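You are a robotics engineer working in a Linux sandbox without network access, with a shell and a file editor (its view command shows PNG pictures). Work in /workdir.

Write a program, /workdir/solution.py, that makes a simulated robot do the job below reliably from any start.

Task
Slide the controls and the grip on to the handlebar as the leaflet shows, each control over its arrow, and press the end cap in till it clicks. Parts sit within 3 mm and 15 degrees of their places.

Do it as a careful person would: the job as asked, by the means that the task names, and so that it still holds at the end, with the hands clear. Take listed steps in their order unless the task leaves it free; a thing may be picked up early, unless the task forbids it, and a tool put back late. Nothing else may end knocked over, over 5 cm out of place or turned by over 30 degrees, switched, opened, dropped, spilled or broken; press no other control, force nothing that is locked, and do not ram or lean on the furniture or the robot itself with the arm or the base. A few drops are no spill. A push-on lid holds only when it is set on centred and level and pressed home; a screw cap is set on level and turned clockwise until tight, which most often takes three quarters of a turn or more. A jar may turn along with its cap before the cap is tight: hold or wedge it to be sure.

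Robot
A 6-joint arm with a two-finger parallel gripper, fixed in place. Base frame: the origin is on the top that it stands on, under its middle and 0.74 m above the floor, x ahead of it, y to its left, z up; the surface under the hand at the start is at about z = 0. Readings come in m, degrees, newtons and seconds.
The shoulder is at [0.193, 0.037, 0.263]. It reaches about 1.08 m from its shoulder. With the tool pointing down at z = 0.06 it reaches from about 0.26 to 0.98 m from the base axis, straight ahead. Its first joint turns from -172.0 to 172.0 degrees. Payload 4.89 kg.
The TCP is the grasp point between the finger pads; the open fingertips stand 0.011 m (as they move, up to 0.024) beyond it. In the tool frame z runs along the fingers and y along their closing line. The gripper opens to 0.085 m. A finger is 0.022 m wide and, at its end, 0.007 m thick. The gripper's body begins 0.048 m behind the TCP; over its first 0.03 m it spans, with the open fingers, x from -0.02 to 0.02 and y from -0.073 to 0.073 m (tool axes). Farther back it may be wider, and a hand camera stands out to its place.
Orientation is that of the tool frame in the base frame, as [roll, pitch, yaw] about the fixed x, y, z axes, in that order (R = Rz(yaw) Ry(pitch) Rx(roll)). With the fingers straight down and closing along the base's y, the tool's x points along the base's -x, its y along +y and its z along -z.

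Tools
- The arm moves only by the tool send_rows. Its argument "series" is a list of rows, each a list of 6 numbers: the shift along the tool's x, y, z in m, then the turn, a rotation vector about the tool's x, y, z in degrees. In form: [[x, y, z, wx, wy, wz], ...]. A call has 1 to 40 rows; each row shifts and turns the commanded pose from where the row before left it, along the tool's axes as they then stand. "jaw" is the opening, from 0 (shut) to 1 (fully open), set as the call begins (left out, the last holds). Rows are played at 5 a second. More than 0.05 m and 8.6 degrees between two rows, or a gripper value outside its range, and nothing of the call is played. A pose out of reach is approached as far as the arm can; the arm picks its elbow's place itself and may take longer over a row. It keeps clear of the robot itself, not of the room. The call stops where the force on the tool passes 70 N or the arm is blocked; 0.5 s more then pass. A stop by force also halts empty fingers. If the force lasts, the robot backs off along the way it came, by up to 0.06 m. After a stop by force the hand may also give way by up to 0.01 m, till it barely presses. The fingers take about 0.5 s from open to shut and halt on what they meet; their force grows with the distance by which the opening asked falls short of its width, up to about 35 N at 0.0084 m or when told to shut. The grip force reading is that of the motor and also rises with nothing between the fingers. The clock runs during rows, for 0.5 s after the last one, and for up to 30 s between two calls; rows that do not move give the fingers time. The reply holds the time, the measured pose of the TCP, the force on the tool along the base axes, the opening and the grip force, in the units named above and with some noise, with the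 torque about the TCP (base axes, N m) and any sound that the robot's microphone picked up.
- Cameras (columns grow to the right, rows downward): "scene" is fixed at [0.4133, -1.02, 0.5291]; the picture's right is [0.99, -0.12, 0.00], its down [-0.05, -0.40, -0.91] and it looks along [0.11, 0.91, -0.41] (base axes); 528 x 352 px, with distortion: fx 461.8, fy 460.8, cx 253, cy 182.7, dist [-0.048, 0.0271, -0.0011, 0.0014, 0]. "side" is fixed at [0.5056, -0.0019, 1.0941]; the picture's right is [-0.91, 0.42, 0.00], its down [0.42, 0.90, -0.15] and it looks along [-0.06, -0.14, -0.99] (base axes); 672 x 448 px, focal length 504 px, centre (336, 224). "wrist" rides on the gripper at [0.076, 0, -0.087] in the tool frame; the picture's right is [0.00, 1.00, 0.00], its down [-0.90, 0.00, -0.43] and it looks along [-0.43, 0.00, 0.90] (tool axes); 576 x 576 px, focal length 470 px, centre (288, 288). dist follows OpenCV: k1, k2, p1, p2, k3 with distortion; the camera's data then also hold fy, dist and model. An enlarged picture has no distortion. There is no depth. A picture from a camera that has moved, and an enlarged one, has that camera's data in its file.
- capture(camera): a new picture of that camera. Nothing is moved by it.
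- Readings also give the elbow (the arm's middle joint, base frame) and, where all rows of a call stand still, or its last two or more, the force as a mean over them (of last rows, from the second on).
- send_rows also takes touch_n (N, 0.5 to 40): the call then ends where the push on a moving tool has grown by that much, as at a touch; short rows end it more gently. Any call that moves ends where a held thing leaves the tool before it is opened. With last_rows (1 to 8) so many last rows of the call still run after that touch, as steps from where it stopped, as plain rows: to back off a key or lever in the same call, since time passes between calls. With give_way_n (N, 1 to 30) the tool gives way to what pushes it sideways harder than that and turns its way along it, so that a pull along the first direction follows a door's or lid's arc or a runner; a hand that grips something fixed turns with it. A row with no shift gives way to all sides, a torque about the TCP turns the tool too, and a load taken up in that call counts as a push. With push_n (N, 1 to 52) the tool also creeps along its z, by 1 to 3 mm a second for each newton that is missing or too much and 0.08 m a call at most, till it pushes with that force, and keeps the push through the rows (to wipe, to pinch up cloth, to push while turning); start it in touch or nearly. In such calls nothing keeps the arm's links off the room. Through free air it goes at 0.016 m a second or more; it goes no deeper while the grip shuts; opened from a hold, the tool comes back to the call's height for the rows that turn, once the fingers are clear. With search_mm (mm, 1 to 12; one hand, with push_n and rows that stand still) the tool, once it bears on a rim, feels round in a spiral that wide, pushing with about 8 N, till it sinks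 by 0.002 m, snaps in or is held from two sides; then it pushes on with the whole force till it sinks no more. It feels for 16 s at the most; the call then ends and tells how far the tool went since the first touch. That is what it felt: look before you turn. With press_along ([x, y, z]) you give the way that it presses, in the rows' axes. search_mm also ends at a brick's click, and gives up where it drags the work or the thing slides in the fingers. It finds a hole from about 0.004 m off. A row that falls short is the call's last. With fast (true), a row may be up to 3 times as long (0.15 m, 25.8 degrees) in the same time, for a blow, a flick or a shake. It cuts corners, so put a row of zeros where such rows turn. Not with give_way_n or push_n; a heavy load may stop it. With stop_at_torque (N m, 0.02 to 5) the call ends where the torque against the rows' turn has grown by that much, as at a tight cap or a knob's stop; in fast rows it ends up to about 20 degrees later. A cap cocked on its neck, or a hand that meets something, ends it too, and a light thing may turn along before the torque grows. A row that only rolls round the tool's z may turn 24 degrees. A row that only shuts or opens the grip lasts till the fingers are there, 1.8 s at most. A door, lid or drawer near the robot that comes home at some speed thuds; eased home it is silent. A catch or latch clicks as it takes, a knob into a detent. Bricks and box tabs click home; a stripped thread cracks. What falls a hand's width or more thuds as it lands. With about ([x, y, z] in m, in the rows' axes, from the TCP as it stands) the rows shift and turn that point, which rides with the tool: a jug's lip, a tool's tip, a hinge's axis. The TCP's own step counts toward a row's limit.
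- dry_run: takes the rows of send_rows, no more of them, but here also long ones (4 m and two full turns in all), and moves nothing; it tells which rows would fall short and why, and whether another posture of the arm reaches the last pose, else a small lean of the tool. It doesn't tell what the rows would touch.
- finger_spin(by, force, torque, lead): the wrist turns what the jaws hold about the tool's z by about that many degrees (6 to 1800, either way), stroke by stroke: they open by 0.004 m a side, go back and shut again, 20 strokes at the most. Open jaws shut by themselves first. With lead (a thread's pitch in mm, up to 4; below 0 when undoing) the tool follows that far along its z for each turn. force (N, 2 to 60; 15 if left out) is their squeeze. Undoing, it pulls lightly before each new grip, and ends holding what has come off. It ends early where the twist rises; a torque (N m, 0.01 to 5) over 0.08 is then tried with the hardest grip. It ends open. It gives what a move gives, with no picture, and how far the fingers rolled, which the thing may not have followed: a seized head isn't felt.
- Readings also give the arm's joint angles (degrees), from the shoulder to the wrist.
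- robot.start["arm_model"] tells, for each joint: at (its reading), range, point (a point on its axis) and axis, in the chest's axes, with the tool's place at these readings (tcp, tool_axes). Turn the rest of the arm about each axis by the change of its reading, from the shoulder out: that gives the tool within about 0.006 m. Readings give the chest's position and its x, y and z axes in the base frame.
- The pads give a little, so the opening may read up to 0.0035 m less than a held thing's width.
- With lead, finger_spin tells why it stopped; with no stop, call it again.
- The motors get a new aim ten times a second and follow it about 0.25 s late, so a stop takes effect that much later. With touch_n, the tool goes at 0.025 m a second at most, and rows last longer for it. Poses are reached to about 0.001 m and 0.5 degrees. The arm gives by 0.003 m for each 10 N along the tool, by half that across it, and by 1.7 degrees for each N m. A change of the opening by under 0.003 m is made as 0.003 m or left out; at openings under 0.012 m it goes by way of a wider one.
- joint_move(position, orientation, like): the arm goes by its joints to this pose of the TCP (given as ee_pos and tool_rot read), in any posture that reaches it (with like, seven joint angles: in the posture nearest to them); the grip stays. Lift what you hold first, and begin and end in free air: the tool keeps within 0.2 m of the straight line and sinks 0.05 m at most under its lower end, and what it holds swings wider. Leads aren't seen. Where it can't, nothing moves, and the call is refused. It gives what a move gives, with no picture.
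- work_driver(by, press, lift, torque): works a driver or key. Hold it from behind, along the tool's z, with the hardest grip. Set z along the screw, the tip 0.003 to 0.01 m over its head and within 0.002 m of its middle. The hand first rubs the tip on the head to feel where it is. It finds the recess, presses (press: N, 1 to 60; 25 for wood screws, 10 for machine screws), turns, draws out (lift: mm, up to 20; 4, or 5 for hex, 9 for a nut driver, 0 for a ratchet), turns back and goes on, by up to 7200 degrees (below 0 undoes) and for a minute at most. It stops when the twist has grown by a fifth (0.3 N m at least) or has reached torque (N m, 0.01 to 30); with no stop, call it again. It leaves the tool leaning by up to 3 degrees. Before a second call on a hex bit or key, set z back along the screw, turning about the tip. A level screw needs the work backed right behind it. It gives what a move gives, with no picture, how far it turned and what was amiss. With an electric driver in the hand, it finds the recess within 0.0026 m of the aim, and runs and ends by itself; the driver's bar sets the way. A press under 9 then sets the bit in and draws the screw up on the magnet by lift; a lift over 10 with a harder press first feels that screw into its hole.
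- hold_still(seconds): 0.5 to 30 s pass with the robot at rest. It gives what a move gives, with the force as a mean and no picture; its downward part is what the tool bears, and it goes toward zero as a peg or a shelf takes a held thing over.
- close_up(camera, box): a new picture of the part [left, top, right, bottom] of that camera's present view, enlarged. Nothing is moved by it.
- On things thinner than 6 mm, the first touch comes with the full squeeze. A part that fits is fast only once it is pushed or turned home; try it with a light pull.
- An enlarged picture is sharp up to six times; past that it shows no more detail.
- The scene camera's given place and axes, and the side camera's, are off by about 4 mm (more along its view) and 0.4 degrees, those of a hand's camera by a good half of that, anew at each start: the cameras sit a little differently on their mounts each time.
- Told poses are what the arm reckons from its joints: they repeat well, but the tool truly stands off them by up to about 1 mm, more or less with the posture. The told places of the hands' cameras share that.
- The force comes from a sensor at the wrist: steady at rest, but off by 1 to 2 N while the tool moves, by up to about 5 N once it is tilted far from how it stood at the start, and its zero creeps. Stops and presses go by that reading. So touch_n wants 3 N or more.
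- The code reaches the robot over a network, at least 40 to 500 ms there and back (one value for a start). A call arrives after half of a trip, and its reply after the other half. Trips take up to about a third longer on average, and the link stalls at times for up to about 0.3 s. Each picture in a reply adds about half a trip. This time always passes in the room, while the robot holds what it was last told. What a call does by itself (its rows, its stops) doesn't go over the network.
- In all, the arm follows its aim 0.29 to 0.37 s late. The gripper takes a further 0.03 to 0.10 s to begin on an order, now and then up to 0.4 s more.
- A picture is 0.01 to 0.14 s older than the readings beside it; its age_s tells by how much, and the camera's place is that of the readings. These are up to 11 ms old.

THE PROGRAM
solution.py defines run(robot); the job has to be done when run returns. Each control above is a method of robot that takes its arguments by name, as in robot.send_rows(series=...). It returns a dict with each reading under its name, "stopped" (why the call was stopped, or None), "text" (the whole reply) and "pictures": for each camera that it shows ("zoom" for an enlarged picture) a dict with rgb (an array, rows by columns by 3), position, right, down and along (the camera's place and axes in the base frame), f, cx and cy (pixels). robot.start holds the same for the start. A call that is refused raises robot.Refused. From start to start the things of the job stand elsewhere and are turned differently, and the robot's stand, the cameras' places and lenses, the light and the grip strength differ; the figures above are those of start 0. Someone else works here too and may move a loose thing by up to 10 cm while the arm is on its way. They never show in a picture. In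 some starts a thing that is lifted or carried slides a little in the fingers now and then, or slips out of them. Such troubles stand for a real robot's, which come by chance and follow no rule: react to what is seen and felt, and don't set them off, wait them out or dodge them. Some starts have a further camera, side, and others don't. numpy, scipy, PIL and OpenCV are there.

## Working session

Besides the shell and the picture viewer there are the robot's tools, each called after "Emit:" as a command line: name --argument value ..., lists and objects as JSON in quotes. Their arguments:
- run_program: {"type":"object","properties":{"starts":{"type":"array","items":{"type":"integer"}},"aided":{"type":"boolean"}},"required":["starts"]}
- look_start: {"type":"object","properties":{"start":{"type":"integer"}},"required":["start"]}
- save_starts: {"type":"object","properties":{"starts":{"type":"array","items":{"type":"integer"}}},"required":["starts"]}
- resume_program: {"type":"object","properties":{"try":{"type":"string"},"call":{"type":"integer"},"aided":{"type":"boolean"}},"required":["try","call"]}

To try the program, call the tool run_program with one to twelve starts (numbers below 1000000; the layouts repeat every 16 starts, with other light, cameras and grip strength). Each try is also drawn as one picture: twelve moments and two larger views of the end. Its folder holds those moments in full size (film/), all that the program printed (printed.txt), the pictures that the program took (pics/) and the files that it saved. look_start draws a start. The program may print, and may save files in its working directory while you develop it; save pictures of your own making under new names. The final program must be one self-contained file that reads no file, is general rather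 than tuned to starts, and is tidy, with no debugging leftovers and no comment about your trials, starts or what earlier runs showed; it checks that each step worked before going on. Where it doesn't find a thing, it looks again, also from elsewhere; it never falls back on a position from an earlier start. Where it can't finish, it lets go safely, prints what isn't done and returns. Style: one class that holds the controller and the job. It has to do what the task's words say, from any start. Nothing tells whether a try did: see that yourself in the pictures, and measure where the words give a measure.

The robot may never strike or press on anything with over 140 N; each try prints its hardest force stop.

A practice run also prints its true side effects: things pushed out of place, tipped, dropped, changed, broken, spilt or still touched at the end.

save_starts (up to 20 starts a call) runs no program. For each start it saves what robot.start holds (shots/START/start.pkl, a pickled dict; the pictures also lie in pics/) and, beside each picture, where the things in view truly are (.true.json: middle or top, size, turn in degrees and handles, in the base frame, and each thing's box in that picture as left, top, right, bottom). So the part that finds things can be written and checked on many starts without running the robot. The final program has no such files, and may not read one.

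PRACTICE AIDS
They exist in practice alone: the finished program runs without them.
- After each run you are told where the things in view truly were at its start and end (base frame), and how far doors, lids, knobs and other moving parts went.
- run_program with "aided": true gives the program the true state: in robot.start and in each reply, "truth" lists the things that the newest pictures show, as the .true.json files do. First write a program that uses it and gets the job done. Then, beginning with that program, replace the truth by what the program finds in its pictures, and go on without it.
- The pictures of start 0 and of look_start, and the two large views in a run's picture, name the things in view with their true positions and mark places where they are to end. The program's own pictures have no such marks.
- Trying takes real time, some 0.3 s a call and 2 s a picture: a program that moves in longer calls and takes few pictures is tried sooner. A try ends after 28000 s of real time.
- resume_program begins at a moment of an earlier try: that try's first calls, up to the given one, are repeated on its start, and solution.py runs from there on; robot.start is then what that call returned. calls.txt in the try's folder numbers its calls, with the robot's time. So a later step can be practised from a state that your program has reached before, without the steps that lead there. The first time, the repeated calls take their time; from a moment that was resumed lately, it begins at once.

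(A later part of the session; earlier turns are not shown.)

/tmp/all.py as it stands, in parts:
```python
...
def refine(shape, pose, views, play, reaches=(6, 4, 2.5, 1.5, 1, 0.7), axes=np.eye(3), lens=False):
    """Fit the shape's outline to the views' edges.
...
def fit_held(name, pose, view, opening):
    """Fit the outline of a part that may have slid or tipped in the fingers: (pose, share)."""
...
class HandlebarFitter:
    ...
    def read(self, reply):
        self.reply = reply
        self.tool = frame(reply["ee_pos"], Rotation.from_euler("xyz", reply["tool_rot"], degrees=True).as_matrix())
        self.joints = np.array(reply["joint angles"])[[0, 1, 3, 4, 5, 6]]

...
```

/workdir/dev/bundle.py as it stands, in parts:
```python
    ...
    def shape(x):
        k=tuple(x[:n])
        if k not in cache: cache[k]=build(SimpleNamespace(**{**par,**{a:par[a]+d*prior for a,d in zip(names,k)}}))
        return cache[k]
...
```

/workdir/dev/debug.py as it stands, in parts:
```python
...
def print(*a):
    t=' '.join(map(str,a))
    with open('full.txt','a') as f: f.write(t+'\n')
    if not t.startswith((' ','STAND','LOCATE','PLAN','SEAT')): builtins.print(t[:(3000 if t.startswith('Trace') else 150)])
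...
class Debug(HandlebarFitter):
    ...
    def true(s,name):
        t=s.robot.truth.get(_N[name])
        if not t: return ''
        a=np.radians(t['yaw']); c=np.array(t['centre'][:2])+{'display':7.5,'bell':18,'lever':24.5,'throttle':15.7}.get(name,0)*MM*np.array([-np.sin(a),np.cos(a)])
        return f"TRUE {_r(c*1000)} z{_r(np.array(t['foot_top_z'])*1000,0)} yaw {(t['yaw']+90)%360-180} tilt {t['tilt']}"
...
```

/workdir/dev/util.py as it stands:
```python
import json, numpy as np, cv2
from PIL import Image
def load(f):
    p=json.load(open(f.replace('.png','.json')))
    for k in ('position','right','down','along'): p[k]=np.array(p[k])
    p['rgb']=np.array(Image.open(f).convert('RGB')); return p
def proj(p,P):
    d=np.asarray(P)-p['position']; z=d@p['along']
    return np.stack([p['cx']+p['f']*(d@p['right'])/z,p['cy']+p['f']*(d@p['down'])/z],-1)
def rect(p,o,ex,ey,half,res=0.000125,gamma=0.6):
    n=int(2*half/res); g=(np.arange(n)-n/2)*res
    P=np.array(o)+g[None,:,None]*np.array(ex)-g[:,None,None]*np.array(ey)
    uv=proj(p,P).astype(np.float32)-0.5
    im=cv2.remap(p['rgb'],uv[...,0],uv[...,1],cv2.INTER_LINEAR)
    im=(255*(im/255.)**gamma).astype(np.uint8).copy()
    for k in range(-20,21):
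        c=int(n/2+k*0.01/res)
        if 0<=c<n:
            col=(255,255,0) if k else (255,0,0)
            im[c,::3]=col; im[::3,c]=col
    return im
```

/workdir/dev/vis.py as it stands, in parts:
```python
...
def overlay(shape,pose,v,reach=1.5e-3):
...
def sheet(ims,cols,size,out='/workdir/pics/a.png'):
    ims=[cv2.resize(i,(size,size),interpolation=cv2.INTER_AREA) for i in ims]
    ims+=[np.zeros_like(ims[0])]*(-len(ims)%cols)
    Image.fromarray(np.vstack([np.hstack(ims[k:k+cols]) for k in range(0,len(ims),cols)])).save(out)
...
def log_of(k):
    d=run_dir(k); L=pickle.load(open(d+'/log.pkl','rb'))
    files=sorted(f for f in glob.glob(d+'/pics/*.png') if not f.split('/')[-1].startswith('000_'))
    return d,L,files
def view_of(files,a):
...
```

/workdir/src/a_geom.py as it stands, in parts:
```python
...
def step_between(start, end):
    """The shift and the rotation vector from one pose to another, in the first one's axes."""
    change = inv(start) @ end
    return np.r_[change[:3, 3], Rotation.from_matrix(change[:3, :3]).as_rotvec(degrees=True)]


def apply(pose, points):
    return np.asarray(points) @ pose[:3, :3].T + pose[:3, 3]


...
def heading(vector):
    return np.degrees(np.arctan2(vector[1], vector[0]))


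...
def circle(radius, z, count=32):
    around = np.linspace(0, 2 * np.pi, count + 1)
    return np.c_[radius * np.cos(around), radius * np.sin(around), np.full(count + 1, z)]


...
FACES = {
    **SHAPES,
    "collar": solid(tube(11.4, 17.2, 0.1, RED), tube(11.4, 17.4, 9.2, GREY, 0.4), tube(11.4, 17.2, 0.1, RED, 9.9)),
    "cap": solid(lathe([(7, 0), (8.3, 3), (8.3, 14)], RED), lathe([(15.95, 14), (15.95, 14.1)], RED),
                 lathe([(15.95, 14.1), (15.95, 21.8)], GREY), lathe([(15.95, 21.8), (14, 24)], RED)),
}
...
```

```bash
cd /workdir; ls dev; cat dev/r3.py; cat dev/vis.py; cat dev/t39.py; cat dev/debug.py; ls runs | tail -20; ls shots | head -60
```

```text
b1.py
b2.py
b3.py
b4.py
base.py
build.sh
bundle.py
c1.py
c2.py
chaos.py
debug.py
e1.py
e10.py
e11.py
e12.py
e13.py
e14.py
e15.py
e16.py
e17.py
e18.py
e19.py
e2.py
e20.py
e21.py
e22.py
e23.py
e24.py
e3.py
e4.py
e5.py
e6.py
e7.py
e8.py
e9.py
ed.py
kin.py
lay.py
mont.py
ov.py
pall.sh
r1.py
r2.py
r3.py
raw.py
rbase.py
t1.py
t10.py
t11.py
t12.py
t13.py
t14.py
t15.py
t16.py
t17.py
t18.py
t19.py
t2.py
t20.py
t21.py
t22.py
t23.py
t24.py
t25.py
t26.py
t27.py
t28.py
t29.py
t3.py
t30.py
t31.py
t32.py
t33.py
t34.py
t35.py
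t36.py
t37.py
t38.py
t39.py
t4.py
t5.py
t6.py
t7.py
t8.py
t9.py
util.py
vis.py
x.sh
x1.py
x2.py
x3.py
x4.py
x5.py
x6.py
xbase.py
# practice only: tumble each part a few times before fitting it
_rng=np.random.default_rng()
def fit(s,name,_fit=Debug.fit):
    for k in range({'grip':0,'collar':1,'cap':2}.get(name,3)*(name not in s.fitted)):
        try:
            s.recover()
            if not s.locate(name): print('NOT FOUND',name,s.true(name)); continue
            pick=next(s.picks(name,s.loose[name],{n:off_axis(g[0]) for n,g in enumerate(grasps(name))}))
            s.pick_up(name,pick)
            places=s.free_places(name,apply(s.kit,(.15,-.17,0))); place=places[0]; best=None
            for _ in range(400):
                tool=hand_axes(_rng.uniform(0,360),_rng.uniform(-75,75))@turn(x=_rng.uniform(-40,40)); T=tool@s.held.pose
                mid=apply(T,SHAPES[name].middle); low=apply(T,SHAPES[name].corners)[:,2].min()
                tool=frame((place[0]-mid[0],place[1]-mid[1],_rng.uniform(.05,.08)-low))@tool; score=T[2,2]+_rng.uniform(0,1.2)
                if (best is None or score<best[0]) and s.clearance(joints_for(tool),s.held.width+.01,s.things(),s.load())>.02 and s.route(s.joints,joints_for(tool)): best=(score,tool)
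            s.travel(best[1]); print('DROP',name,_show(s.tool@s.held.pose)); s.set_jaw(s.held.width+.012); s.set_jaw(0)
        except (RuntimeError,StopIteration,TypeError) as e: print('setup',name,repr(e))
    _fit(s,name)
Debug.fit=fit
import zlib,sys,json,glob,pickle,time; sys.path.insert(0,'/workdir/dev')
from util import load
from PIL import Image
_src=''.join(open(f).read() for f in sorted(glob.glob('/workdir/src/[a-y]_*.py'))); open('/tmp/all.py','w').write(_src); exec(compile(_src,'/tmp/all.py','exec'))
PAL=np.array([[200,200,200],[0,0,0],[255,220,0],[140,80,30],[255,0,0],[0,80,255],[0,200,0],[120,120,120]],np.uint8)
NAMES={'display':'clip-on display','bell':'bike bell','lever':'cut-out brake lever','throttle':'blue paddle throttle','collar':'grip collar','grip':'rubber grip','cap':'bar end cap'}
OFF={'display':7.5,'bell':18,'lever':24.5,'throttle':15.7}
def true_pose(n,t):
    a=np.radians(t['yaw']); c=np.array(t['centre'][:2])+OFF.get(n,0)*MM*np.array([-np.sin(a),np.cos(a)])
    return frame([*c,t['foot_top_z'][0]])@turn(z=t['yaw']-90)
def overlay(shape,pose,v,reach=1.5e-3):
    im=(255*np.clip(v.raw/ max(1,np.percentile(v.raw,97))*0.9,0,1)**0.6).astype(np.uint8).copy()
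    im[v.hidden>0]=im[v.hidden>0]//2+np.array([60,0,60],np.uint8)
    m=edge_matches(shape,pose,v,reach)
    if len(m.points):
      at=project(v,apply(pose,m.points))[0]
      for p,q,s in zip(at,m.found,m.strength):
        if s>0.2: cv2.line(im,tuple(np.round(p*16).astype(int).tolist()),tuple(np.round((p+(q-p)*5)*16).astype(int).tolist()),(255,255,0),1,cv2.LINE_AA,4)
        cv2.circle(im,tuple(np.round(p*16).astype(int).tolist()),20,(0,255,0) if s>0.2 else (255,0,255),-1,cv2.LINE_AA,4)
    return im
def sheet(ims,cols,size,out='/workdir/pics/a.png'):
    ims=[cv2.resize(i,(size,size),interpolation=cv2.INTER_AREA) for i in ims]
    ims+=[np.zeros_like(ims[0])]*(-len(ims)%cols)
    Image.fromarray(np.vstack([np.hstack(ims[k:k+cols]) for k in range(0,len(ims),cols)])).save(out)
def show(T): return f"{np.round(T[:3,3]*1000,1)} yaw {heading(T[:3,0]):.1f} up {np.round(np.degrees(np.arcsin(T[2,:2])),1)} tilt {angle(T[:3,2],UP):.1f}"
def run_dir(k):
    return k if '/' in str(k) else glob.glob(f'/workdir/runs/{int(k):03d}_*')[0]
def log_of(k):
    d=run_dir(k); L=pickle.load(open(d+'/log.pkl','rb'))
    files=sorted(f for f in glob.glob(d+'/pics/*.png') if not f.split('/')[-1].startswith('000_'))
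    return d,L,files
def view_of(files,a):
    best=None
    for f in files:
        if f not in _J: _J[f]=json.load(open(f[:-4]+'.json'))
        j=_J[f]; T=a.get('skew',np.eye(4))@frame(j['position'],np.c_[j['right'],j['down'],j['along']])@a['fix']
        e=np.abs(T-a['tool']@a['lens']).max()+1e-7*abs(int(f.split('/')[-1][:3])-a['n'])
        if best is None or e<best[0]: best=(e,f)
    p=load(best[1]); v=make_view(p,a['white'],a['dist']); v.told=v.pose.copy(); v.pose=a.get('skew',np.eye(4))@v.pose@a['fix']; v.tool=a['tool']; v.file=best[1]
    v.hidden=np.unpackbits(a['hidden'])[:v.labels.size].reshape(v.labels.shape)
    if 'behind' in a: v.behind=np.frombuffer(zlib.decompress(a['behind']),np.uint8).reshape(v.labels.shape).copy()
    return v
_J={}
def shape_of(n): return {'stand':LABEL,'bore':BORE}.get(n) or SHAPES[n]
def state_of(e,start=0):
    class R: Refused=KeyError
    r=R(); r.start=pickle.load(open(f'/workdir/shots/{start}/start.pkl','rb')); h=HandlebarFitter(r)
    if 'state' in e: h.__dict__.update(e['state']); return h
    h.kit,h.stand,h.loose,h.fitted=e['kit'],e['stand'],dict(e['loose']),dict(e['fitted']); h.merits={n:.7 for n in h.loose}
    h.tool=h.asked=e['views'][0]['tool']; h.joints=joints_for(h.tool); h.lens=e['views'][0]['lens']; return h
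def why(h,joints,opening,things,load=None):
    if joints is None: return 'unreachable'
    tool,balls=arm_at(joints); hand=hand_at(round(opening,3)); local=apply(inv(tool),things.points); g=box_gaps(local,hand.boxes)-things.room
    return dict(hand_room=h.room_gaps(apply(tool,hand.points)).min(),arm_room=np.min(h.room_gaps(balls[:,:3])-balls[:,3]),arm_things=np.min(things.tree.query(balls[:,:3])[0]-balls[:,3]),hand_things=g.min(),at=np.round(local[g.argmin()]*1000).tolist(),self=np.min(box_gaps(apply(inv(tool),balls[:13,:3]),hand.boxes)-balls[:13,3]))
def mm(d): return {k:(round(v*1000,1) if isinstance(v,float) else v) for k,v in d.items()} if isinstance(d,dict) else d
exec(open('/workdir/dev/vis.py').read())
sh=SHAPES['throttle']; R={'locate':[],'hold':[],'seat':[],'near':[]}
for d in sorted(glob.glob('/workdir/runs/03[0134]_*')):
    d,L,files=log_of(d)
    for e in L:
        if e['name']!='throttle' or e['kind'] not in R or not e['views']: continue
        vs=[view_of(files,a) for a in e['views']]; v=vs[0]
        if e['kind']=='locate':
            p,s,_=refine(sh,e['pose'],vs,(3,3,3,5,5,5),(2.5,1.5,1,.7)); m=best_near(sh,e['pose'],v,5)[0]
        elif e['kind']=='hold': p,s=fit_held('throttle',e['before'],v,.0387); m=0
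        elif e['kind']=='near': p,s,_=refine(sh,e['pose'],[v],(3,3,.15,.2,.2,4),(3,2,1.2,.8)); m=0
        else: p,s=fit_on_bar('throttle',e['pose'],vs); m=0
        st=step_between(e['pose'],p); norm(st[:3])>.003 and print(d,e['kind'],round(s,2),st.round(3)); R[e['kind']].append([m,s,norm(st[:3])*1000,norm(st[3:])])
for k,r in R.items():
    r=np.array(r); print(k,len(r),'min',r.min(0).round(2),'med',np.median(r,0).round(2),'max',r.max(0).round(2))


# ============================ development only ============================
import zlib, pickle, time, traceback, builtins
_FULL=[]; _OUT=[]
def print(*a):
    t=' '.join(map(str,a))
    with open('full.txt','a') as f: f.write(t+'\n')
    if not t.startswith((' ','STAND','LOCATE','PLAN','SEAT')): builtins.print(t[:(3000 if t.startswith('Trace') else 150)])
_N={'display':'clip-on display','bell':'bike bell','lever':'cut-out brake lever','throttle':'blue paddle throttle','collar':'grip collar','grip':'rubber grip','cap':'bar end cap'}
def _show(T): return f"{np.round(T[:3,3]*1000,1).tolist()} yaw {heading(T[:3,0]):.1f} up {np.round(np.degrees(np.arcsin(np.clip(T[2,:2],-1,1))),1).tolist()} tilt {angle(T[:3,2],UP):.1f}"
def _r(x,n=1): return np.round(np.asarray(x,float),n).tolist()
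class _Spy:
    def __init__(s,r): s.r=r; s.start=r.start; s.n=0; s.truth={}; s.Refused=r.Refused; s.see(r.start); s.last=None; s.t0=time.time()
    def see(s,o):
        for t in o.get('truth') or []: s.truth[t['name']]=t
    def __getattr__(s,k):
        f=getattr(s.r,k)
        def g(**kw):
            o=f(**kw); s.n+=1; s.see(o)
            if k=='send_rows':
                ex={a:(_r(b,2) if not isinstance(b,bool) else b) for a,b in kw.items() if a!='series'}
                extra=[l for l in o['text'].split('\n') if l.split(':')[0] not in o and not l.startswith(('chest','joints','hardest','truth','mean')) and l.strip()]
                print(f"    #{s.n} t{o['time']:.0f} n{len(kw['series'])} {ex or ''} p{_r(np.array(o['ee_pos'])*1000)} F{o['contact_force']} w{o['opening']*1000:.1f}",('STOP '+str(o['stopped']).replace('the force on the tool changed by as much as was asked','touch').replace('stopped in ','').split(';')[0][:70]) if o['stopped'] else '',('HEARD '+str(o['heard'])) if o.get('heard') else '',' | '.join(extra)[:200] if 'push_n' in kw else '')
            elif o.get('pictures'): s.last=list(o['pictures'].values())[0]
            return o
        return g
_LOG=[]
class Debug(HandlebarFitter):
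    def picture(s,*a,**k):
        v=super().picture(*a,**k); v.n=s.robot.n; v.args=dict(n=v.n,white=s.white,fix=s.lens_fix,skew=s.skew,lens=s.lens.copy(),tool=v.tool,opening=s.reply['opening'],dist=float(project(v,a[0])[1]) if a else s.tool[2,3]+.1); s.views.append(v)
        if len(s.views)>6: s.views[-7]=None
        return v
    def note(s,kind,name,pose,since,**k):
        _LOG.append(dict(kind=kind,name=name,pose=pose,views=[dict(v.args,hidden=np.packbits(v.hidden>0),behind=zlib.compress(v.behind.tobytes())) for v in s.views[since:]],kit=s.kit,stand=s.stand,loose=dict(s.loose),fitted=dict(s.fitted),**k))
    def true(s,name):
        t=s.robot.truth.get(_N[name])
        if not t: return ''
        a=np.radians(t['yaw']); c=np.array(t['centre'][:2])+{'display':7.5,'bell':18,'lever':24.5,'throttle':15.7}.get(name,0)*MM*np.array([-np.sin(a),np.cos(a)])
        return f"TRUE {_r(c*1000)} z{_r(np.array(t['foot_top_z'])*1000,0)} yaw {(t['yaw']+90)%360-180} tilt {t['tilt']}"
    def find_stand(s):
        s.views=[]
        try: super().find_stand()
        finally:
            if s.stand is not None: s.note('stand','stand',s.stand,max(0,len(s.views)-4))
        print('STAND',_show(s.stand),'fix',_r(step_between(np.eye(4),s.lens_fix)*[1000,1000,1000,1,1,1],2),'skew',_r(s.skew[:3,3]*1000,2),'white',s.white,s.robot.truth.get('handlebar stand'))
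    def spot_parts(s,v):
        old=dict(s.loose); t=time.time(); s.note('survey','',None,len(s.views)-1,merits=dict(s.merits),truth=dict(s.robot.truth)); super().spot_parts(v)
        for n in s.loose:
            if old.get(n) is not s.loose[n]: print('  SPOT',n,f'{s.merits[n]:.2f}',_show(s.loose[n]),s.true(n))
        for n in old:
            if n not in s.loose: print('  LOST',n)
        print('  spot time',round(time.time()-t,1),'pic',v.n)
    def best_fit(s,name,views,matches):
        t=time.time(); pose,share=super().best_fit(name,views,matches)
        print('LOCATE',name,f'merit {matches[0][0]:.2f} share {share:.2f}',_show(pose),s.true(name),f'({time.time()-t:.1f}s)'); s.note('locate',name,pose,len(s.views)-len(views),share=share); return pose,share
    def plan(s,name):
        t=time.time(); p,tg=super().plan(name)
        if p is None: print('RAKE',name); return p,tg
        print('PLAN',name,f'cost {p.cost:.1f} lean {angle(p.tool[:3,2],-UP)*np.sign(p.tool[2,0]):.0f} az {heading(-(inv(p.hold))[:3,2]):.0f} w {p.width*1000:.1f} open {p.opening*1000:.0f}','q',_r(joints_for(p.tool),0),'RESTAGE' if tg else 'direct',f'({time.time()-t:.1f}s)'); return p,tg
    def take(s,name,pick):
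        k=len(s.views); _SH.clear()
        try: super().take(name,pick)
        finally:
            print('  TAKE share',_r(_SH,2),'shift',_r((s.tool@s.held.pose-pick.part)[:3,3]*1000) if s.held else '','w',s.reply['opening'])
            if len(s.views)>k: _LOG.append(dict(kind='near',name=name,pose=pick.part,views=[dict(s.views[k].args,hidden=np.packbits(s.views[k].hidden>0))]))
    def check_hold(s):
        old=s.held.pose; k=len(s.views); _SH.clear()
        try: super().check_hold()
        finally:
            d=step_between(old,s.held.pose)
            print('  HOLD',s.held.name,'change',_r(d*[1000,1000,1000,1,1,1]),'shares',_r(_SH,2),'in tool',_r(s.held.pose[:3,3]*1000),'axis',_r(np.degrees(np.arcsin(s.held.pose[1,2]))),_show(s.tool@s.held.pose),s.true(s.held.name))
            if len(s.views)>k: s.note('hold',s.held.name,s.views[k].tool@s.held.pose,k,before=s.views[k].tool@old)
    def sight_bar(s):
        old=s.stand; k=len(s.views); _SH.clear()
        try: super().sight_bar()
        finally: print('  BAR moved',_r((s.stand-old)[:2,3]*1000,2),'share',_r(max(_SH or [0]),2)); s.note('bar','bore',s.stand,k)
    def thread(s,m,u):
        print(f'  MOUNT cost {m.cost:.1f} drop {m.drop*1000:.0f} lean {angle(m.tool[:3,2],-UP):.0f} az {heading(-(inv(s.stand)@m.tool)[:3,2]):.0f} q',_r(joints_for(m.tool),0))
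        ok=super().thread(m,u); print('  THREAD',ok,_show(inv(s.stand)@s.tool@s.held.pose) if s.held else ''); return ok
    def thread_grip(s,m,o):
        print(f'  MOUNT cost {m.cost:.1f} drop {m.drop*1000:.0f} q',_r(joints_for(m.tool),0)); ok=super().thread_grip(m,o); print('  THREAD',ok,_show(inv(s.stand)@s.tool@s.held.pose)); return ok
    def inspect(s,name):
        k=len(s.views); _FB.clear(); t=time.time(); super().inspect(name); pose=s.fitted.get(name,s.loose.get(name))
        print('SEAT',name,'shares',_r(_FB,2),_show(inv(s.seat(name))@pose) if pose is not None else None,s.true(name),f'({time.time()-t:.0f}s)'); s.note('seat',name,pose if pose is not None else s.seat(name),k)
    def plan_turn(s,name,pose):
        t=time.time(); p=super().plan_turn(name,pose); print('TURN',name,f'w {p.width*1000:.0f} lean {angle(p.tool[:3,2],-UP):.0f}',_show(inv(s.seat(name))@p.end@p.hold),f'({time.time()-t:.0f}s)'); return p
    def fit(s,name):
        _LOG.append(dict(kind='fit',name=name,pose=None,views=[],n=s.robot.n,state=_state(s))); print('  FIT',name,'call',s.robot.n,'t',s.reply['time']); pickle.dump(_LOG,open('log.pkl','wb')); super().fit(name)
def _state(s): return pickle.loads(pickle.dumps({k:v for k,v in s.__dict__.items() if k not in('robot','views','reply','troubles')}))
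_RE=RuntimeError; _D=[]
class RuntimeError(_RE):
    def __init__(s,m):
        super().__init__(m)
        if _D: _LOG.append(dict(kind='error',name=m[:14].replace(' ','_'),pose=None,views=[],state=pickle.loads(pickle.dumps({k:v for k,v in _D[0].__dict__.items() if k not in('robot','views','reply','troubles')}))))
_SH=[]; _refine=refine
def refine(*a,**k):
    out=_refine(*a,**k); _SH.append(out[1]); return out
_FB=[]; _fob=fit_on_bar; _fr=fit_rims
def fit_on_bar(*a):
    out=_fob(*a); _FB.append(out[1]); return out
def fit_rims(*a):
    out=_fr(*a); _SH.append(out[1]); return out
def run(robot):
    d=Debug(_Spy(robot)); d.troubles=(RuntimeError,robot.Refused); _D.append(d); t=time.time(); c=time.process_time()
    try: d.run()
    except Exception: print(traceback.format_exc())
    finally:
        pickle.dump(_LOG,open('log.pkl','wb')); print('END real',round(time.time()-t),'cpu',round(time.process_time()-c),'calls',d.robot.n,'pictures',len(d.views),'sim',d.reply['time'])
_rot=ribs_on_top
def ribs_on_top(pose,views):
    out=_rot(pose,views); print('  RIBS',ribs_show(pose,views),'FLIPPED' if out is not pose else 'kept',_show(out)); return out
030_start26
030_start27
030_start29
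030_start32
031_start19
031_start30
031_start31
031_start33
031_start34
031_start36
033_start19
033_start37
033_start38
033_start39
034_start40
034_start41
035_start42
035_start43
035_start44
035_start45
0
1
10
11
12
13
14
15
16
17
18
19
2
20
21
22
23
24
25
26
27
28
29
3
30
31
32
33
34
35
4
5
6
7
8
9
900
901
902
903
904
905
906
907
908
909
910
911
912
913
914
915
917
918
919
```

```bash
cd /workdir; cat dev/util.py; ls shots/0 shots/0/pics; python3 - <<'E'
import json
print(json.dumps(json.load(open('/workdir/shots/0/pics/000_scene.true.json')))[:1500])
E
```

```text
import json, numpy as np, cv2
from PIL import Image
def load(f):
    p=json.load(open(f.replace('.png','.json')))
    for k in ('position','right','down','along'): p[k]=np.array(p[k])
    p['rgb']=np.array(Image.open(f).convert('RGB')); return p
def proj(p,P):
    d=np.asarray(P)-p['position']; z=d@p['along']
    return np.stack([p['cx']+p['f']*(d@p['right'])/z,p['cy']+p['f']*(d@p['down'])/z],-1)
def rect(p,o,ex,ey,half,res=0.000125,gamma=0.6):
    n=int(2*half/res); g=(np.arange(n)-n/2)*res
    P=np.array(o)+g[None,:,None]*np.array(ex)-g[:,None,None]*np.array(ey)
    uv=proj(p,P).astype(np.float32)-0.5
    im=cv2.remap(p['rgb'],uv[...,0],uv[...,1],cv2.INTER_LINEAR)
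    im=(255*(im/255.)**gamma).astype(np.uint8).copy()
    for k in range(-20,21):
        c=int(n/2+k*0.01/res)
        if 0<=c<n:
            col=(255,255,0) if k else (255,0,0)
            im[c,::3]=col; im[::3,c]=col
    return im
shots/0:
pics
start.pkl

shots/0/pics:
000_scene.json
000_scene.png
000_scene.true.json
000_side.json
000_side.png
000_side.true.json
000_wrist.json
000_wrist.png
000_wrist.true.json
{"time_s": 0.0, "things": [{"name": "clip-on display", "centre": [0.342, -0.015, 0.026], "size": [0.042, 0.057, 0.034], "yaw": 90.0, "tilt": 0, "foot_top_z": [0.009, 0.043], "box": [157, 197, 183, 218]}, {"name": "bike bell", "centre": [0.594, -0.356, 0.022], "size": [0.034, 0.078, 0.026], "yaw": -163.0, "tilt": 0, "foot_top_z": [0.009, 0.035], "box": [291, 273, 320, 306]}, {"name": "cut-out brake lever", "centre": [0.416, 0.06, 0.073], "size": [0.036, 0.091, 0.129], "yaw": 102.0, "tilt": 0, "foot_top_z": [0.009, 0.138], "box": [182, 150, 216, 203]}, {"name": "blue paddle throttle", "centre": [0.701, -0.386, 0.02], "size": [0.039, 0.07, 0.022], "yaw": -98.0, "tilt": 0, "foot_top_z": [0.009, 0.031], "box": [349, 283, 391, 306]}, {"name": "grip collar", "centre": [0.722, -0.07, 0.005], "size": [0.035, 0.035, 0.01], "yaw": -52.0, "tilt": 0, "foot_top_z": [0.0, 0.01], "box": [324, 212, 338, 222]}, {"name": "rubber grip", "centre": [0.828, -0.302, 0.054], "size": [0.032, 0.032, 0.09], "yaw": -123.0, "tilt": 0, "foot_top_z": [0.009, 0.099], "box": [408, 223, 433, 272]}, {"name": "bar end cap", "centre": [0.648, -0.233, 0.021], "size": [0.032, 0.032, 0.024], "yaw": 125.0, "tilt": 0, "foot_top_z": [0.009, 0.033], "box": [311, 241, 326, 257]}]}
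```

```bash
cd /workdir; cat > dev/t40.py <<'E'
exec(open('/workdir/dev/vis.py').read())
# mosaic of wide wrist views on the table plane, in the kit's frame
seen={}; ims=[]
for d in sorted(glob.glob('/workdir/runs/0[23]*'))[::-1]:
    s=int(d.split('start')[1])%16
    if s in seen: continue
    try: d,L,files=log_of(d)
    except Exception: continue
    kit=next((e['kit'] for e in L if e.get('kit') is not None and e['kind']=='survey'),None)
    if kit is None: continue
    seen[s]=d
    g=np.arange(-.75,.75,.003); X,Y=np.meshgrid(g,-g); P=apply(kit,np.dstack([X,Y,0*X]))
    acc=np.zeros(X.shape+(3,)); w=np.zeros(X.shape)
    for f in glob.glob(d+'/pics/000_s*.png')+[f for f in files if 'wrist' in f]:
        p=load(f); z=(P-p['position'])@p['along']; from util import proj
        uv=proj(p,P).astype(np.float32); im=cv2.remap(p['rgb'],uv[...,0],uv[...,1],cv2.INTER_LINEAR)
        m=(z>.05)*(uv[...,0]>1)*(uv[...,1]>1)*(uv[...,0]<p['rgb'].shape[1]-2)*(uv[...,1]<p['rgb'].shape[0]*(.7 if 'wrist' in f else 1)-2)*(1 if 'wrist' in f else .5)
        acc+=im*m[...,None]; w+=m
    im=(acc/np.maximum(w,1e-6)[...,None]).astype(np.uint8).copy()
    for k in range(-7,8):
        c=int((k*.1+.75)/.003); im[c,::4]=(255,0,0) if k==0 else (255,255,0); im[::4,c]=(255,0,0) if k==0 else (255,255,0)
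    b=apply(inv(kit),(0,0,0)); cv2.circle(im,(int((b[0]+.75)/.003),int((.75-b[1])/.003)),6,(0,255,0),-1); cv2.putText(im,d.split('/')[-1],(5,20),0,.7,(255,255,255),2)
    print(s,d,b.round(2),round(heading(kit[:3,0]))); ims.append(im)
sheet(ims[:16],4,480)
E
python3 dev/t40.py
```

```text
13 /workdir/runs/035_start45 [ 0.44 -0.34  0.  ] -180
12 /workdir/runs/035_start44 [-0.51 -0.28  0.  ] -90
11 /workdir/runs/035_start43 [-0.51 -0.28  0.  ] -45
10 /workdir/runs/035_start42 [-0.46 -0.33 -0.  ] -89
9 /workdir/runs/034_start41 [ 0.44 -0.34 -0.  ] -180
8 /workdir/runs/034_start40 [-0.51 -0.23  0.  ] -45
7 /workdir/runs/033_start39 [ 0.44 -0.33  0.  ] -180
6 /workdir/runs/033_start38 [-0.51 -0.33 -0.  ] -45
5 /workdir/runs/033_start37 [-0.41 -0.34 -0.  ] -45
3 /workdir/runs/033_start19 [-0.46 -0.33  0.  ] -90
4 /workdir/runs/031_start36 [-0.51 -0.33 -0.  ] -45
2 /workdir/runs/031_start34 [ 0.44 -0.34 -0.  ] -180
1 /workdir/runs/031_start33 [ 0.44 -0.34 -0.  ] -180
15 /workdir/runs/031_start31 [-0.41 -0.28  0.  ] -45
14 /workdir/runs/031_start30 [-0.51 -0.34 -0.  ] -45
0 /workdir/runs/030_start32 [-0.51 -0.29 -0.  ] -45
```

View /workdir/pics/a.png

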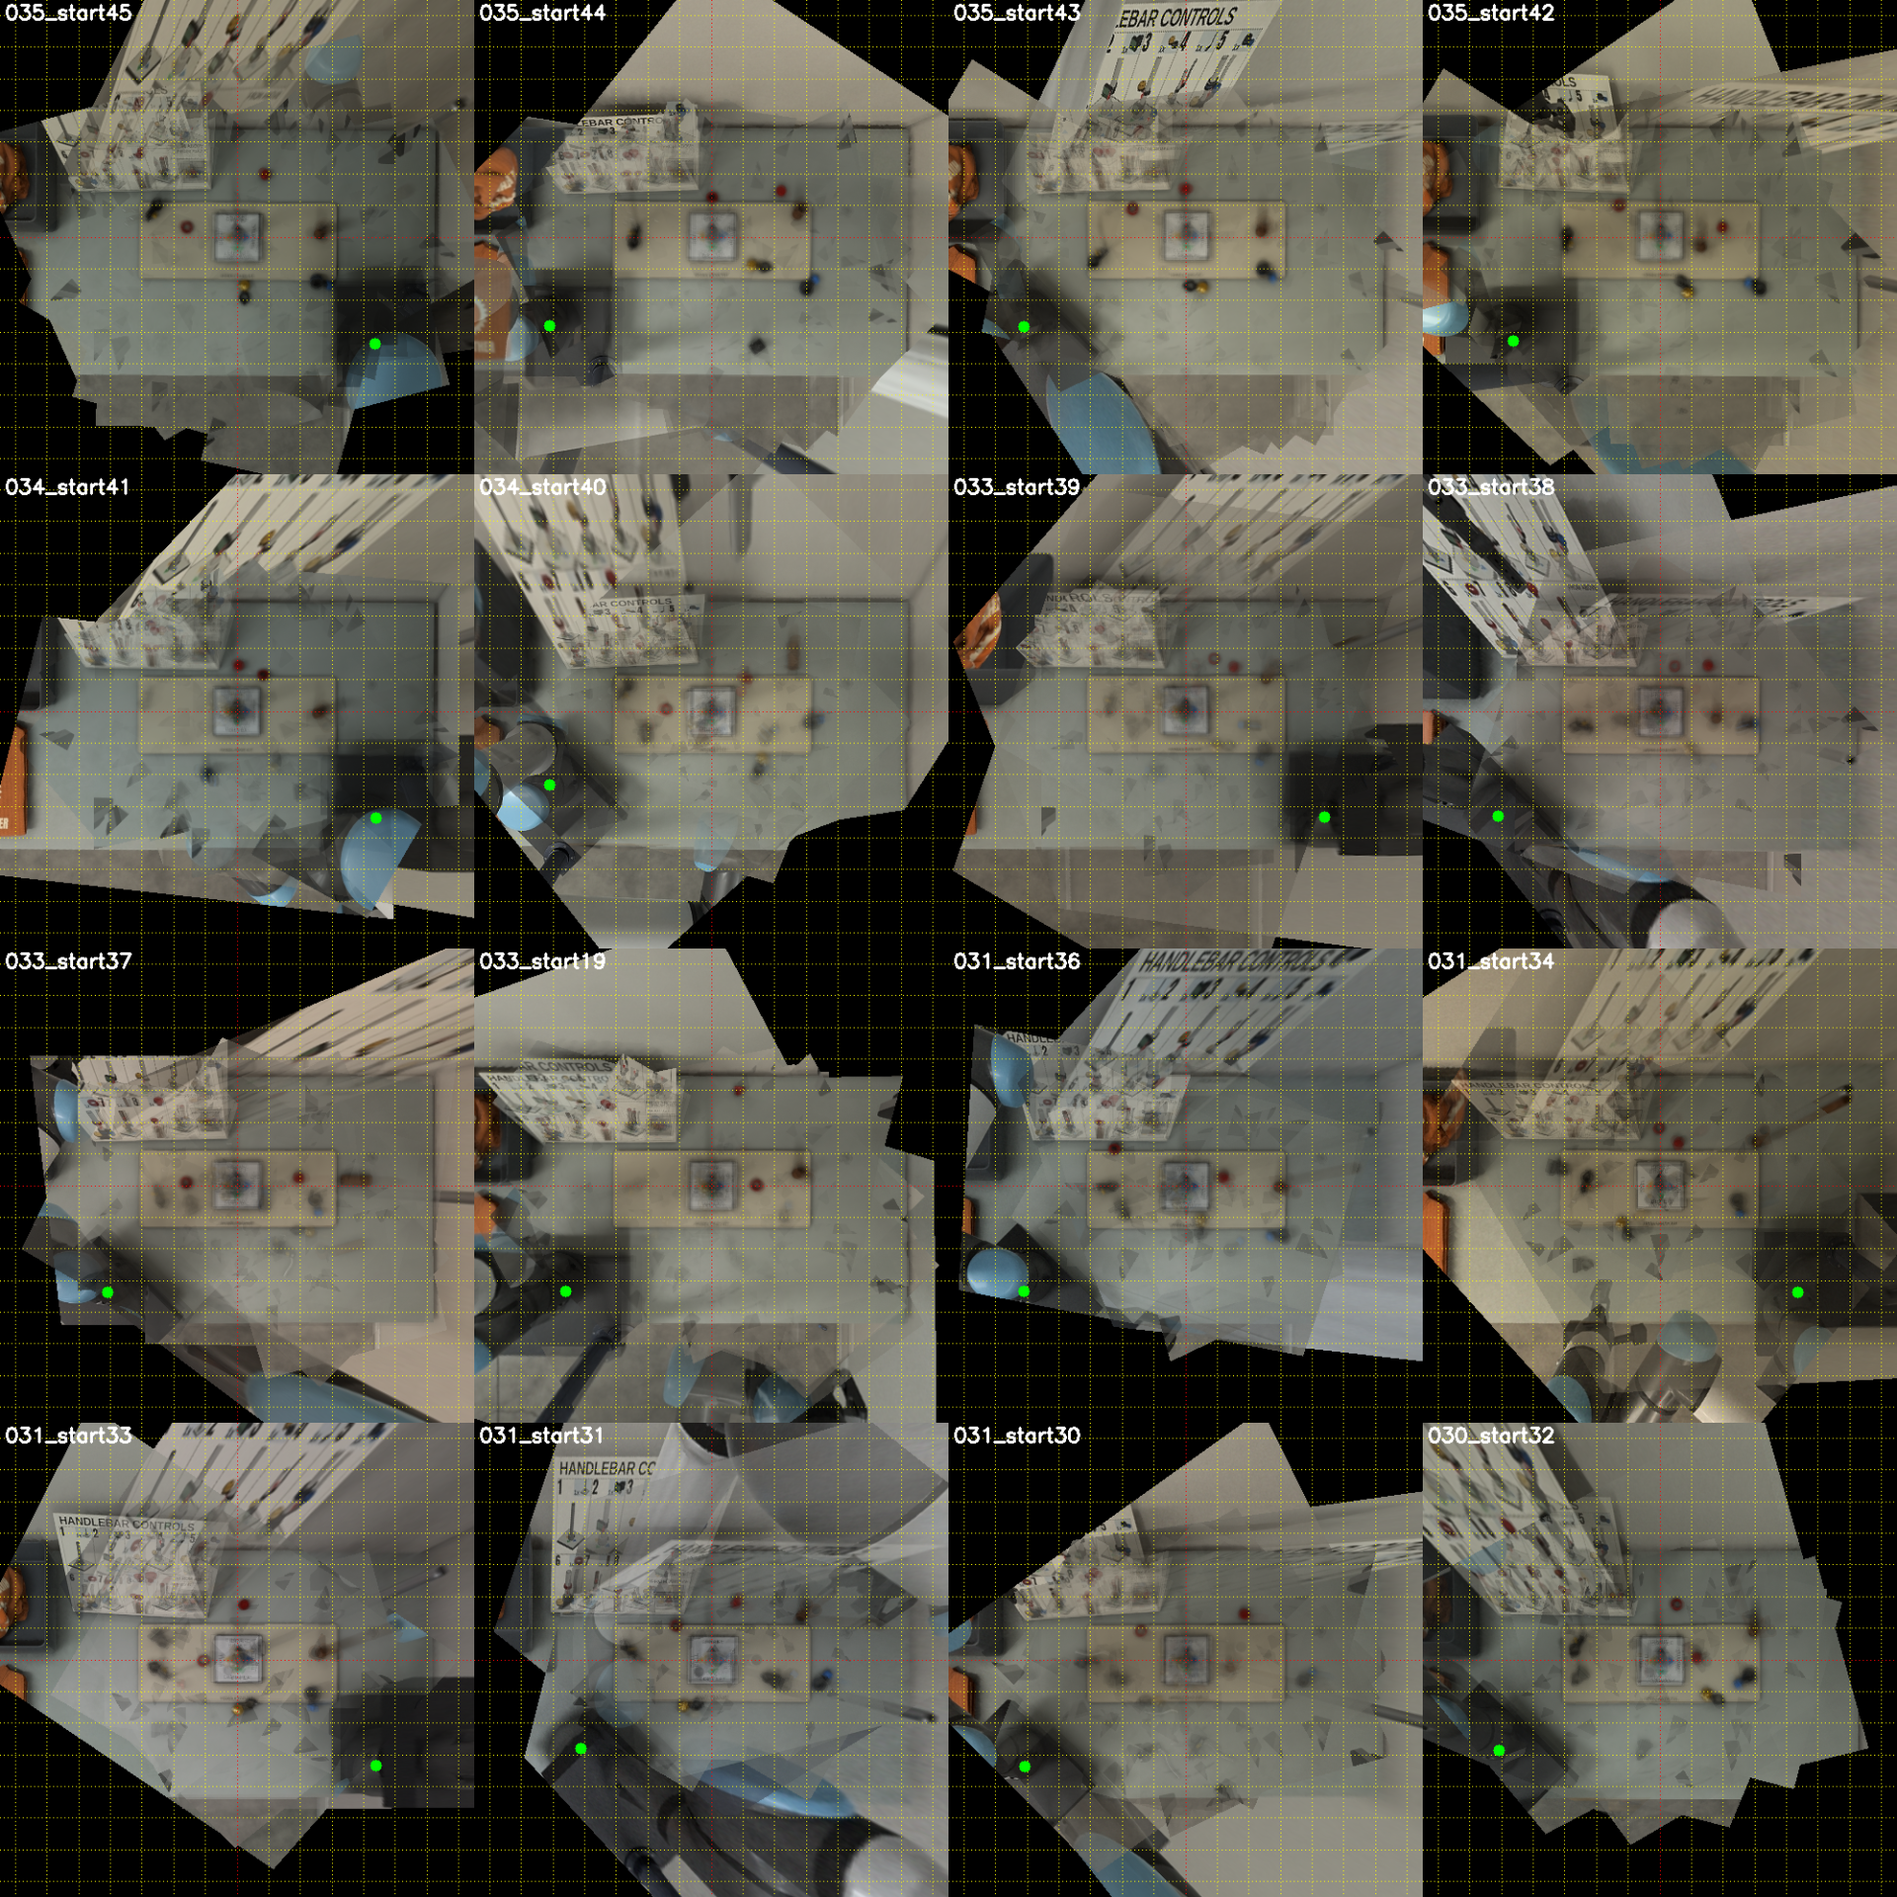

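```bash
cd /workdir; grep -v '^    #' runs/035_start44/full.txt | cut -c1-220 | head -40; for s in 42 43 45; do grep -E 'DROP|NOT FOUND' runs/035_start$s/full.txt | cut -c1-200 | head -4; done
```

```text
STAND [284.6, -510.2, 0.0] yaw -89.6 up [0.0, -0.0] tilt 0.0 fix [-3.85, -2.14, -1.67, -0.21, -0.0, -0.49] skew [1.47, 0.65, -0.4] white [170.  170.5 163.5] {'name': 'handlebar stand', 'centre': [0.285, -0.51, 0.118], 's
  SPOT display 0.96 [249.8, -191.7, 0.0] yaw 30.0 up [0.0, 0.0] tilt 0.0 TRUE [250.4, -191.6] z[0.0, 47.0] yaw 29.0 tilt 13
  SPOT lever 0.82 [264.3, -264.6, 9.0] yaw -15.0 up [0.0, 0.0] tilt 0.0 TRUE [265.2, -262.1] z[9.0, 138.0] yaw -14.0 tilt 0
  SPOT collar 0.80 [412.2, -511.2, 0.0] yaw 0.0 up [0.0, 0.0] tilt 0.0 TRUE [410.0, -509.0] z[-2.0, 22.0] yaw -142.0 tilt 17
  spot time 8.7 pic 12
  SPOT cap 0.88 [428.2, -725.0, 0.0] yaw 0.0 up [0.0, 0.0] tilt 0.0 TRUE [428.0, -725.0] z[0.0, 24.0] yaw 99.0 tilt 0
  SPOT throttle 0.80 [127.9, -809.3, 0.0] yaw -45.0 up [0.0, 0.0] tilt 0.0 TRUE [127.3, -808.5] z[0.0, 22.0] yaw -42.0 tilt 0
  SPOT bell 0.79 [196.9, -676.5, 9.0] yaw 90.0 up [0.0, 0.0] tilt 0.0 TRUE [193.2, -674.8] z[9.0, 35.0] yaw 81.0 tilt 0
  SPOT grip 0.68 [358.7, -777.2, 9.0] yaw 0.0 up [0.0, 0.0] tilt 0.0 TRUE [359.0, -777.0] z[9.0, 99.0] yaw 123.0 tilt 0
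  spot time 4.0 pic 14
  spot time 2.6 pic 16
LOCATE display merit 0.91 share 0.71 [250.3, -195.0, 8.0] yaw 27.9 up [-5.9, -11.2] tilt 12.7 TRUE [250.4, -191.6] z[0.0, 47.0] yaw 29.0 tilt 13 (0.9s)
  TAKE share [0.77] shift [0.3, -1.0, 0.1] w 0.0424
  HOLD display change [-0.1, -1.4, 1.2, -0.3, 0.8, -0.5] shares [0.96] in tool [15.0, -0.5, 44.5] axis 0.2 [250.8, -196.5, 59.6] yaw 27.1 up [-6.8, -11.5] tilt 13.4 TRUE [250.4, -192.5] z[50.0, 98.0] yaw 28.0 tilt 14
DROP display [28.4, -617.4, 89.5] yaw 44.5 up [87.3, -1.0] tilt 92.6
  SPOT display 0.81 [14.5, -676.9, 0.0] yaw 150.0 up [0.0, 0.0] tilt 0.0 TRUE [12.9, -675.1] z[0.0, 34.0] yaw 156.0 tilt 0
  spot time 0.2 pic 36
  spot time 0.5 pic 38
LOCATE display merit 0.85 share 0.70 [11.8, -675.5, -0.0] yaw 156.0 up [0.0, -0.0] tilt 0.0 TRUE [12.9, -675.1] z[0.0, 34.0] yaw 156.0 tilt 0 (1.1s)
  TAKE share [0.74] shift [0.8, 0.7, 0.1] w 0.0307
  HOLD display change [-0.0, -0.9, 1.9, 0.0, -2.0, 1.0] shares [0.89] in tool [0.3, -0.7, 23.2] axis -0.1 [13.3, -673.5, 51.8] yaw 157.0 up [2.0, 0.0] tilt 2.0 TRUE [12.9, -673.9] z[50.0, 84.0] yaw 157.0 tilt 0
DROP display [51.1, -590.6, 111.5] yaw -125.4 up [-68.9, 8.4] tilt 70.8
  SPOT display 0.66 [-65.4, -648.6, 0.0] yaw -45.0 up [0.0, 0.0] tilt 0.0 TRUE [-50.9, -653.6] z[0.0, 58.0] yaw -144.0 tilt 90
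  spot time 1.3 pic 57
setup display RuntimeError("the camera can't get a view")
  FIT display call 57 t 158.7
  spot time 1.6 pic 59
  spot time 2.6 pic 61
  spot time 1.8 pic 63
  spot time 0.4 pic 65
  spot time 1.0 pic 67
  spot time 2.6 pic 69
  spot time 1.5 pic 71
  spot time 0.8 pic 73
SEAT display shares [0.17, 0.07, 0.07, 0.1, 0.11, 0.07] None TRUE [-50.9, -653.6] z[0.0, 58.0] yaw -144.0 tilt 90 (26s)
  spot time 0.8 pic 83
  spot time 3.2 pic 85
  SPOT display 0.83 [-70.0, -672.7, 0.0] yaw 45.0 up [0.0, 0.0] tilt 0.0 TRUE [-50.9, -653.6] z[0.0, 58.0] yaw -144.0 tilt 90
  spot time 0.7 pic 87
display: the camera can't get a view
DROP display [17.9, -633.8, 91.0] yaw 121.9 up [74.7, 2.3] tilt 74.9
NOT FOUND display TRUE [-417.9, -367.9] z[-750.0, -696.0] yaw -24.0 tilt 90
DROP display [456.7, -472.3, 91.2] yaw 7.4 up [68.8, 12.6] tilt 73.3
DROP display [447.7, -490.6, 98.3] yaw 75.4 up [-3.4, 1.2] tilt 176.3
NOT FOUND display TRUE [82.7, -485.6] z[-750.0, -696.0] yaw -80.0 tilt 90
DROP display [551.7, -45.4, 116.3] yaw 93.5 up [-55.0, 12.4] tilt 122.1
DROP display [568.6, -45.6, 74.8] yaw 83.2 up [65.7, -13.7] tilt 70.3
DROP display [559.5, -55.9, 115.8] yaw 174.1 up [-19.5, 6.4] tilt 159.4
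```

```bash
cd /workdir; timeout 500 python3 dev/t39.py
```

```text
/workdir/runs/031_start31 hold 0.76 [ 2.000e-03 -2.000e-03 -2.200e-02 -4.411e+00 -5.247e+00  2.108e+00]
/workdir/runs/033_start38 hold 0.69 [-4.0000e-03  0.0000e+00 -2.0000e-03  8.3300e-01  1.1125e+01  1.3120e+00]
/workdir/runs/034_start40 hold 0.7 [-3.000e-03  0.000e+00 -1.000e-03  3.700e-02  8.011e+00 -8.860e-01]
/workdir/runs/034_start41 seat 0.02 [ 1.000e-03 -1.000e-03 -3.000e-03  1.970e-01 -4.500e-02  2.758e+00]
locate 36 min [0.6  0.61 0.1  0.06] med [0.84 0.67 0.29 0.54] max [0.89 0.88 0.86 2.63]
hold 49 min [0.   0.67 0.01 0.02] med [0.   0.83 0.1  0.3 ] max [ 0.    0.98 22.08 11.23]
seat 46 min [0.   0.01 0.09 0.08] med [0.   0.82 0.33 0.86] max [0.   0.85 3.24 7.21]
near 34 min [0.   0.58 0.15 0.1 ] med [0.   0.69 0.56 0.26] max [0.   0.9  1.18 1.2 ]
```

```bash
cd /workdir; cat > dev/t41.py <<'E'
exec(open('/workdir/dev/vis.py').read())
ims=[]
for d in ['031_start31','033_start38','034_start40']:
    d,L,files=log_of('/workdir/runs/'+d)
    for e in L:
        if e['name']!='throttle' or e['kind']!='hold' or not e['views']: continue
        v=view_of(files,e['views'][0]); p,s=fit_held('throttle',e['before'],v,.0387); st=step_between(e['pose'],p)
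        if norm(st[:3])>.003:
            print(d,s,'old share',refine(FACES['throttle'],e['pose'],[v],(.1,.1,.1,.1,.1,.1),(1,.6,.4))[1],'old-before',step_between(e['before'],e['pose']).round(3),'new-before',step_between(e['before'],p).round(3))
            ims+=[overlay(FACES['throttle'],e['pose'],v),overlay(FACES['throttle'],p,v)]
sheet(ims,2,520)
E
python3 dev/t41.py
```

```text
/workdir/runs/031_start31 0.7632508833922261 old share 0.24427480916030533 old-before [-1.000e-03  1.000e-03  8.000e-03  3.032e+00  4.100e+00  5.320e-01] new-before [-1.000e-03 -0.000e+00 -1.400e-02 -1.279e+00 -1.224e+00  2.654e+00]
/workdir/runs/033_start38 0.6904761904761905 old share 0.6273291925465838 old-before [ 0.    -0.    -0.    -0.596 -0.424 -1.357] new-before [-4.0000e-03  0.0000e+00 -2.0000e-03  3.6600e-01  1.0697e+01 -9.6000e-02]
/workdir/runs/034_start40 0.6993006993006993 old share 0.6201117318435754 old-before [-0.    -0.    -0.    -0.095  0.032  0.096] new-before [-3.000e-03  0.000e+00 -2.000e-03 -6.400e-02  8.043e+00 -7.970e-01]
```

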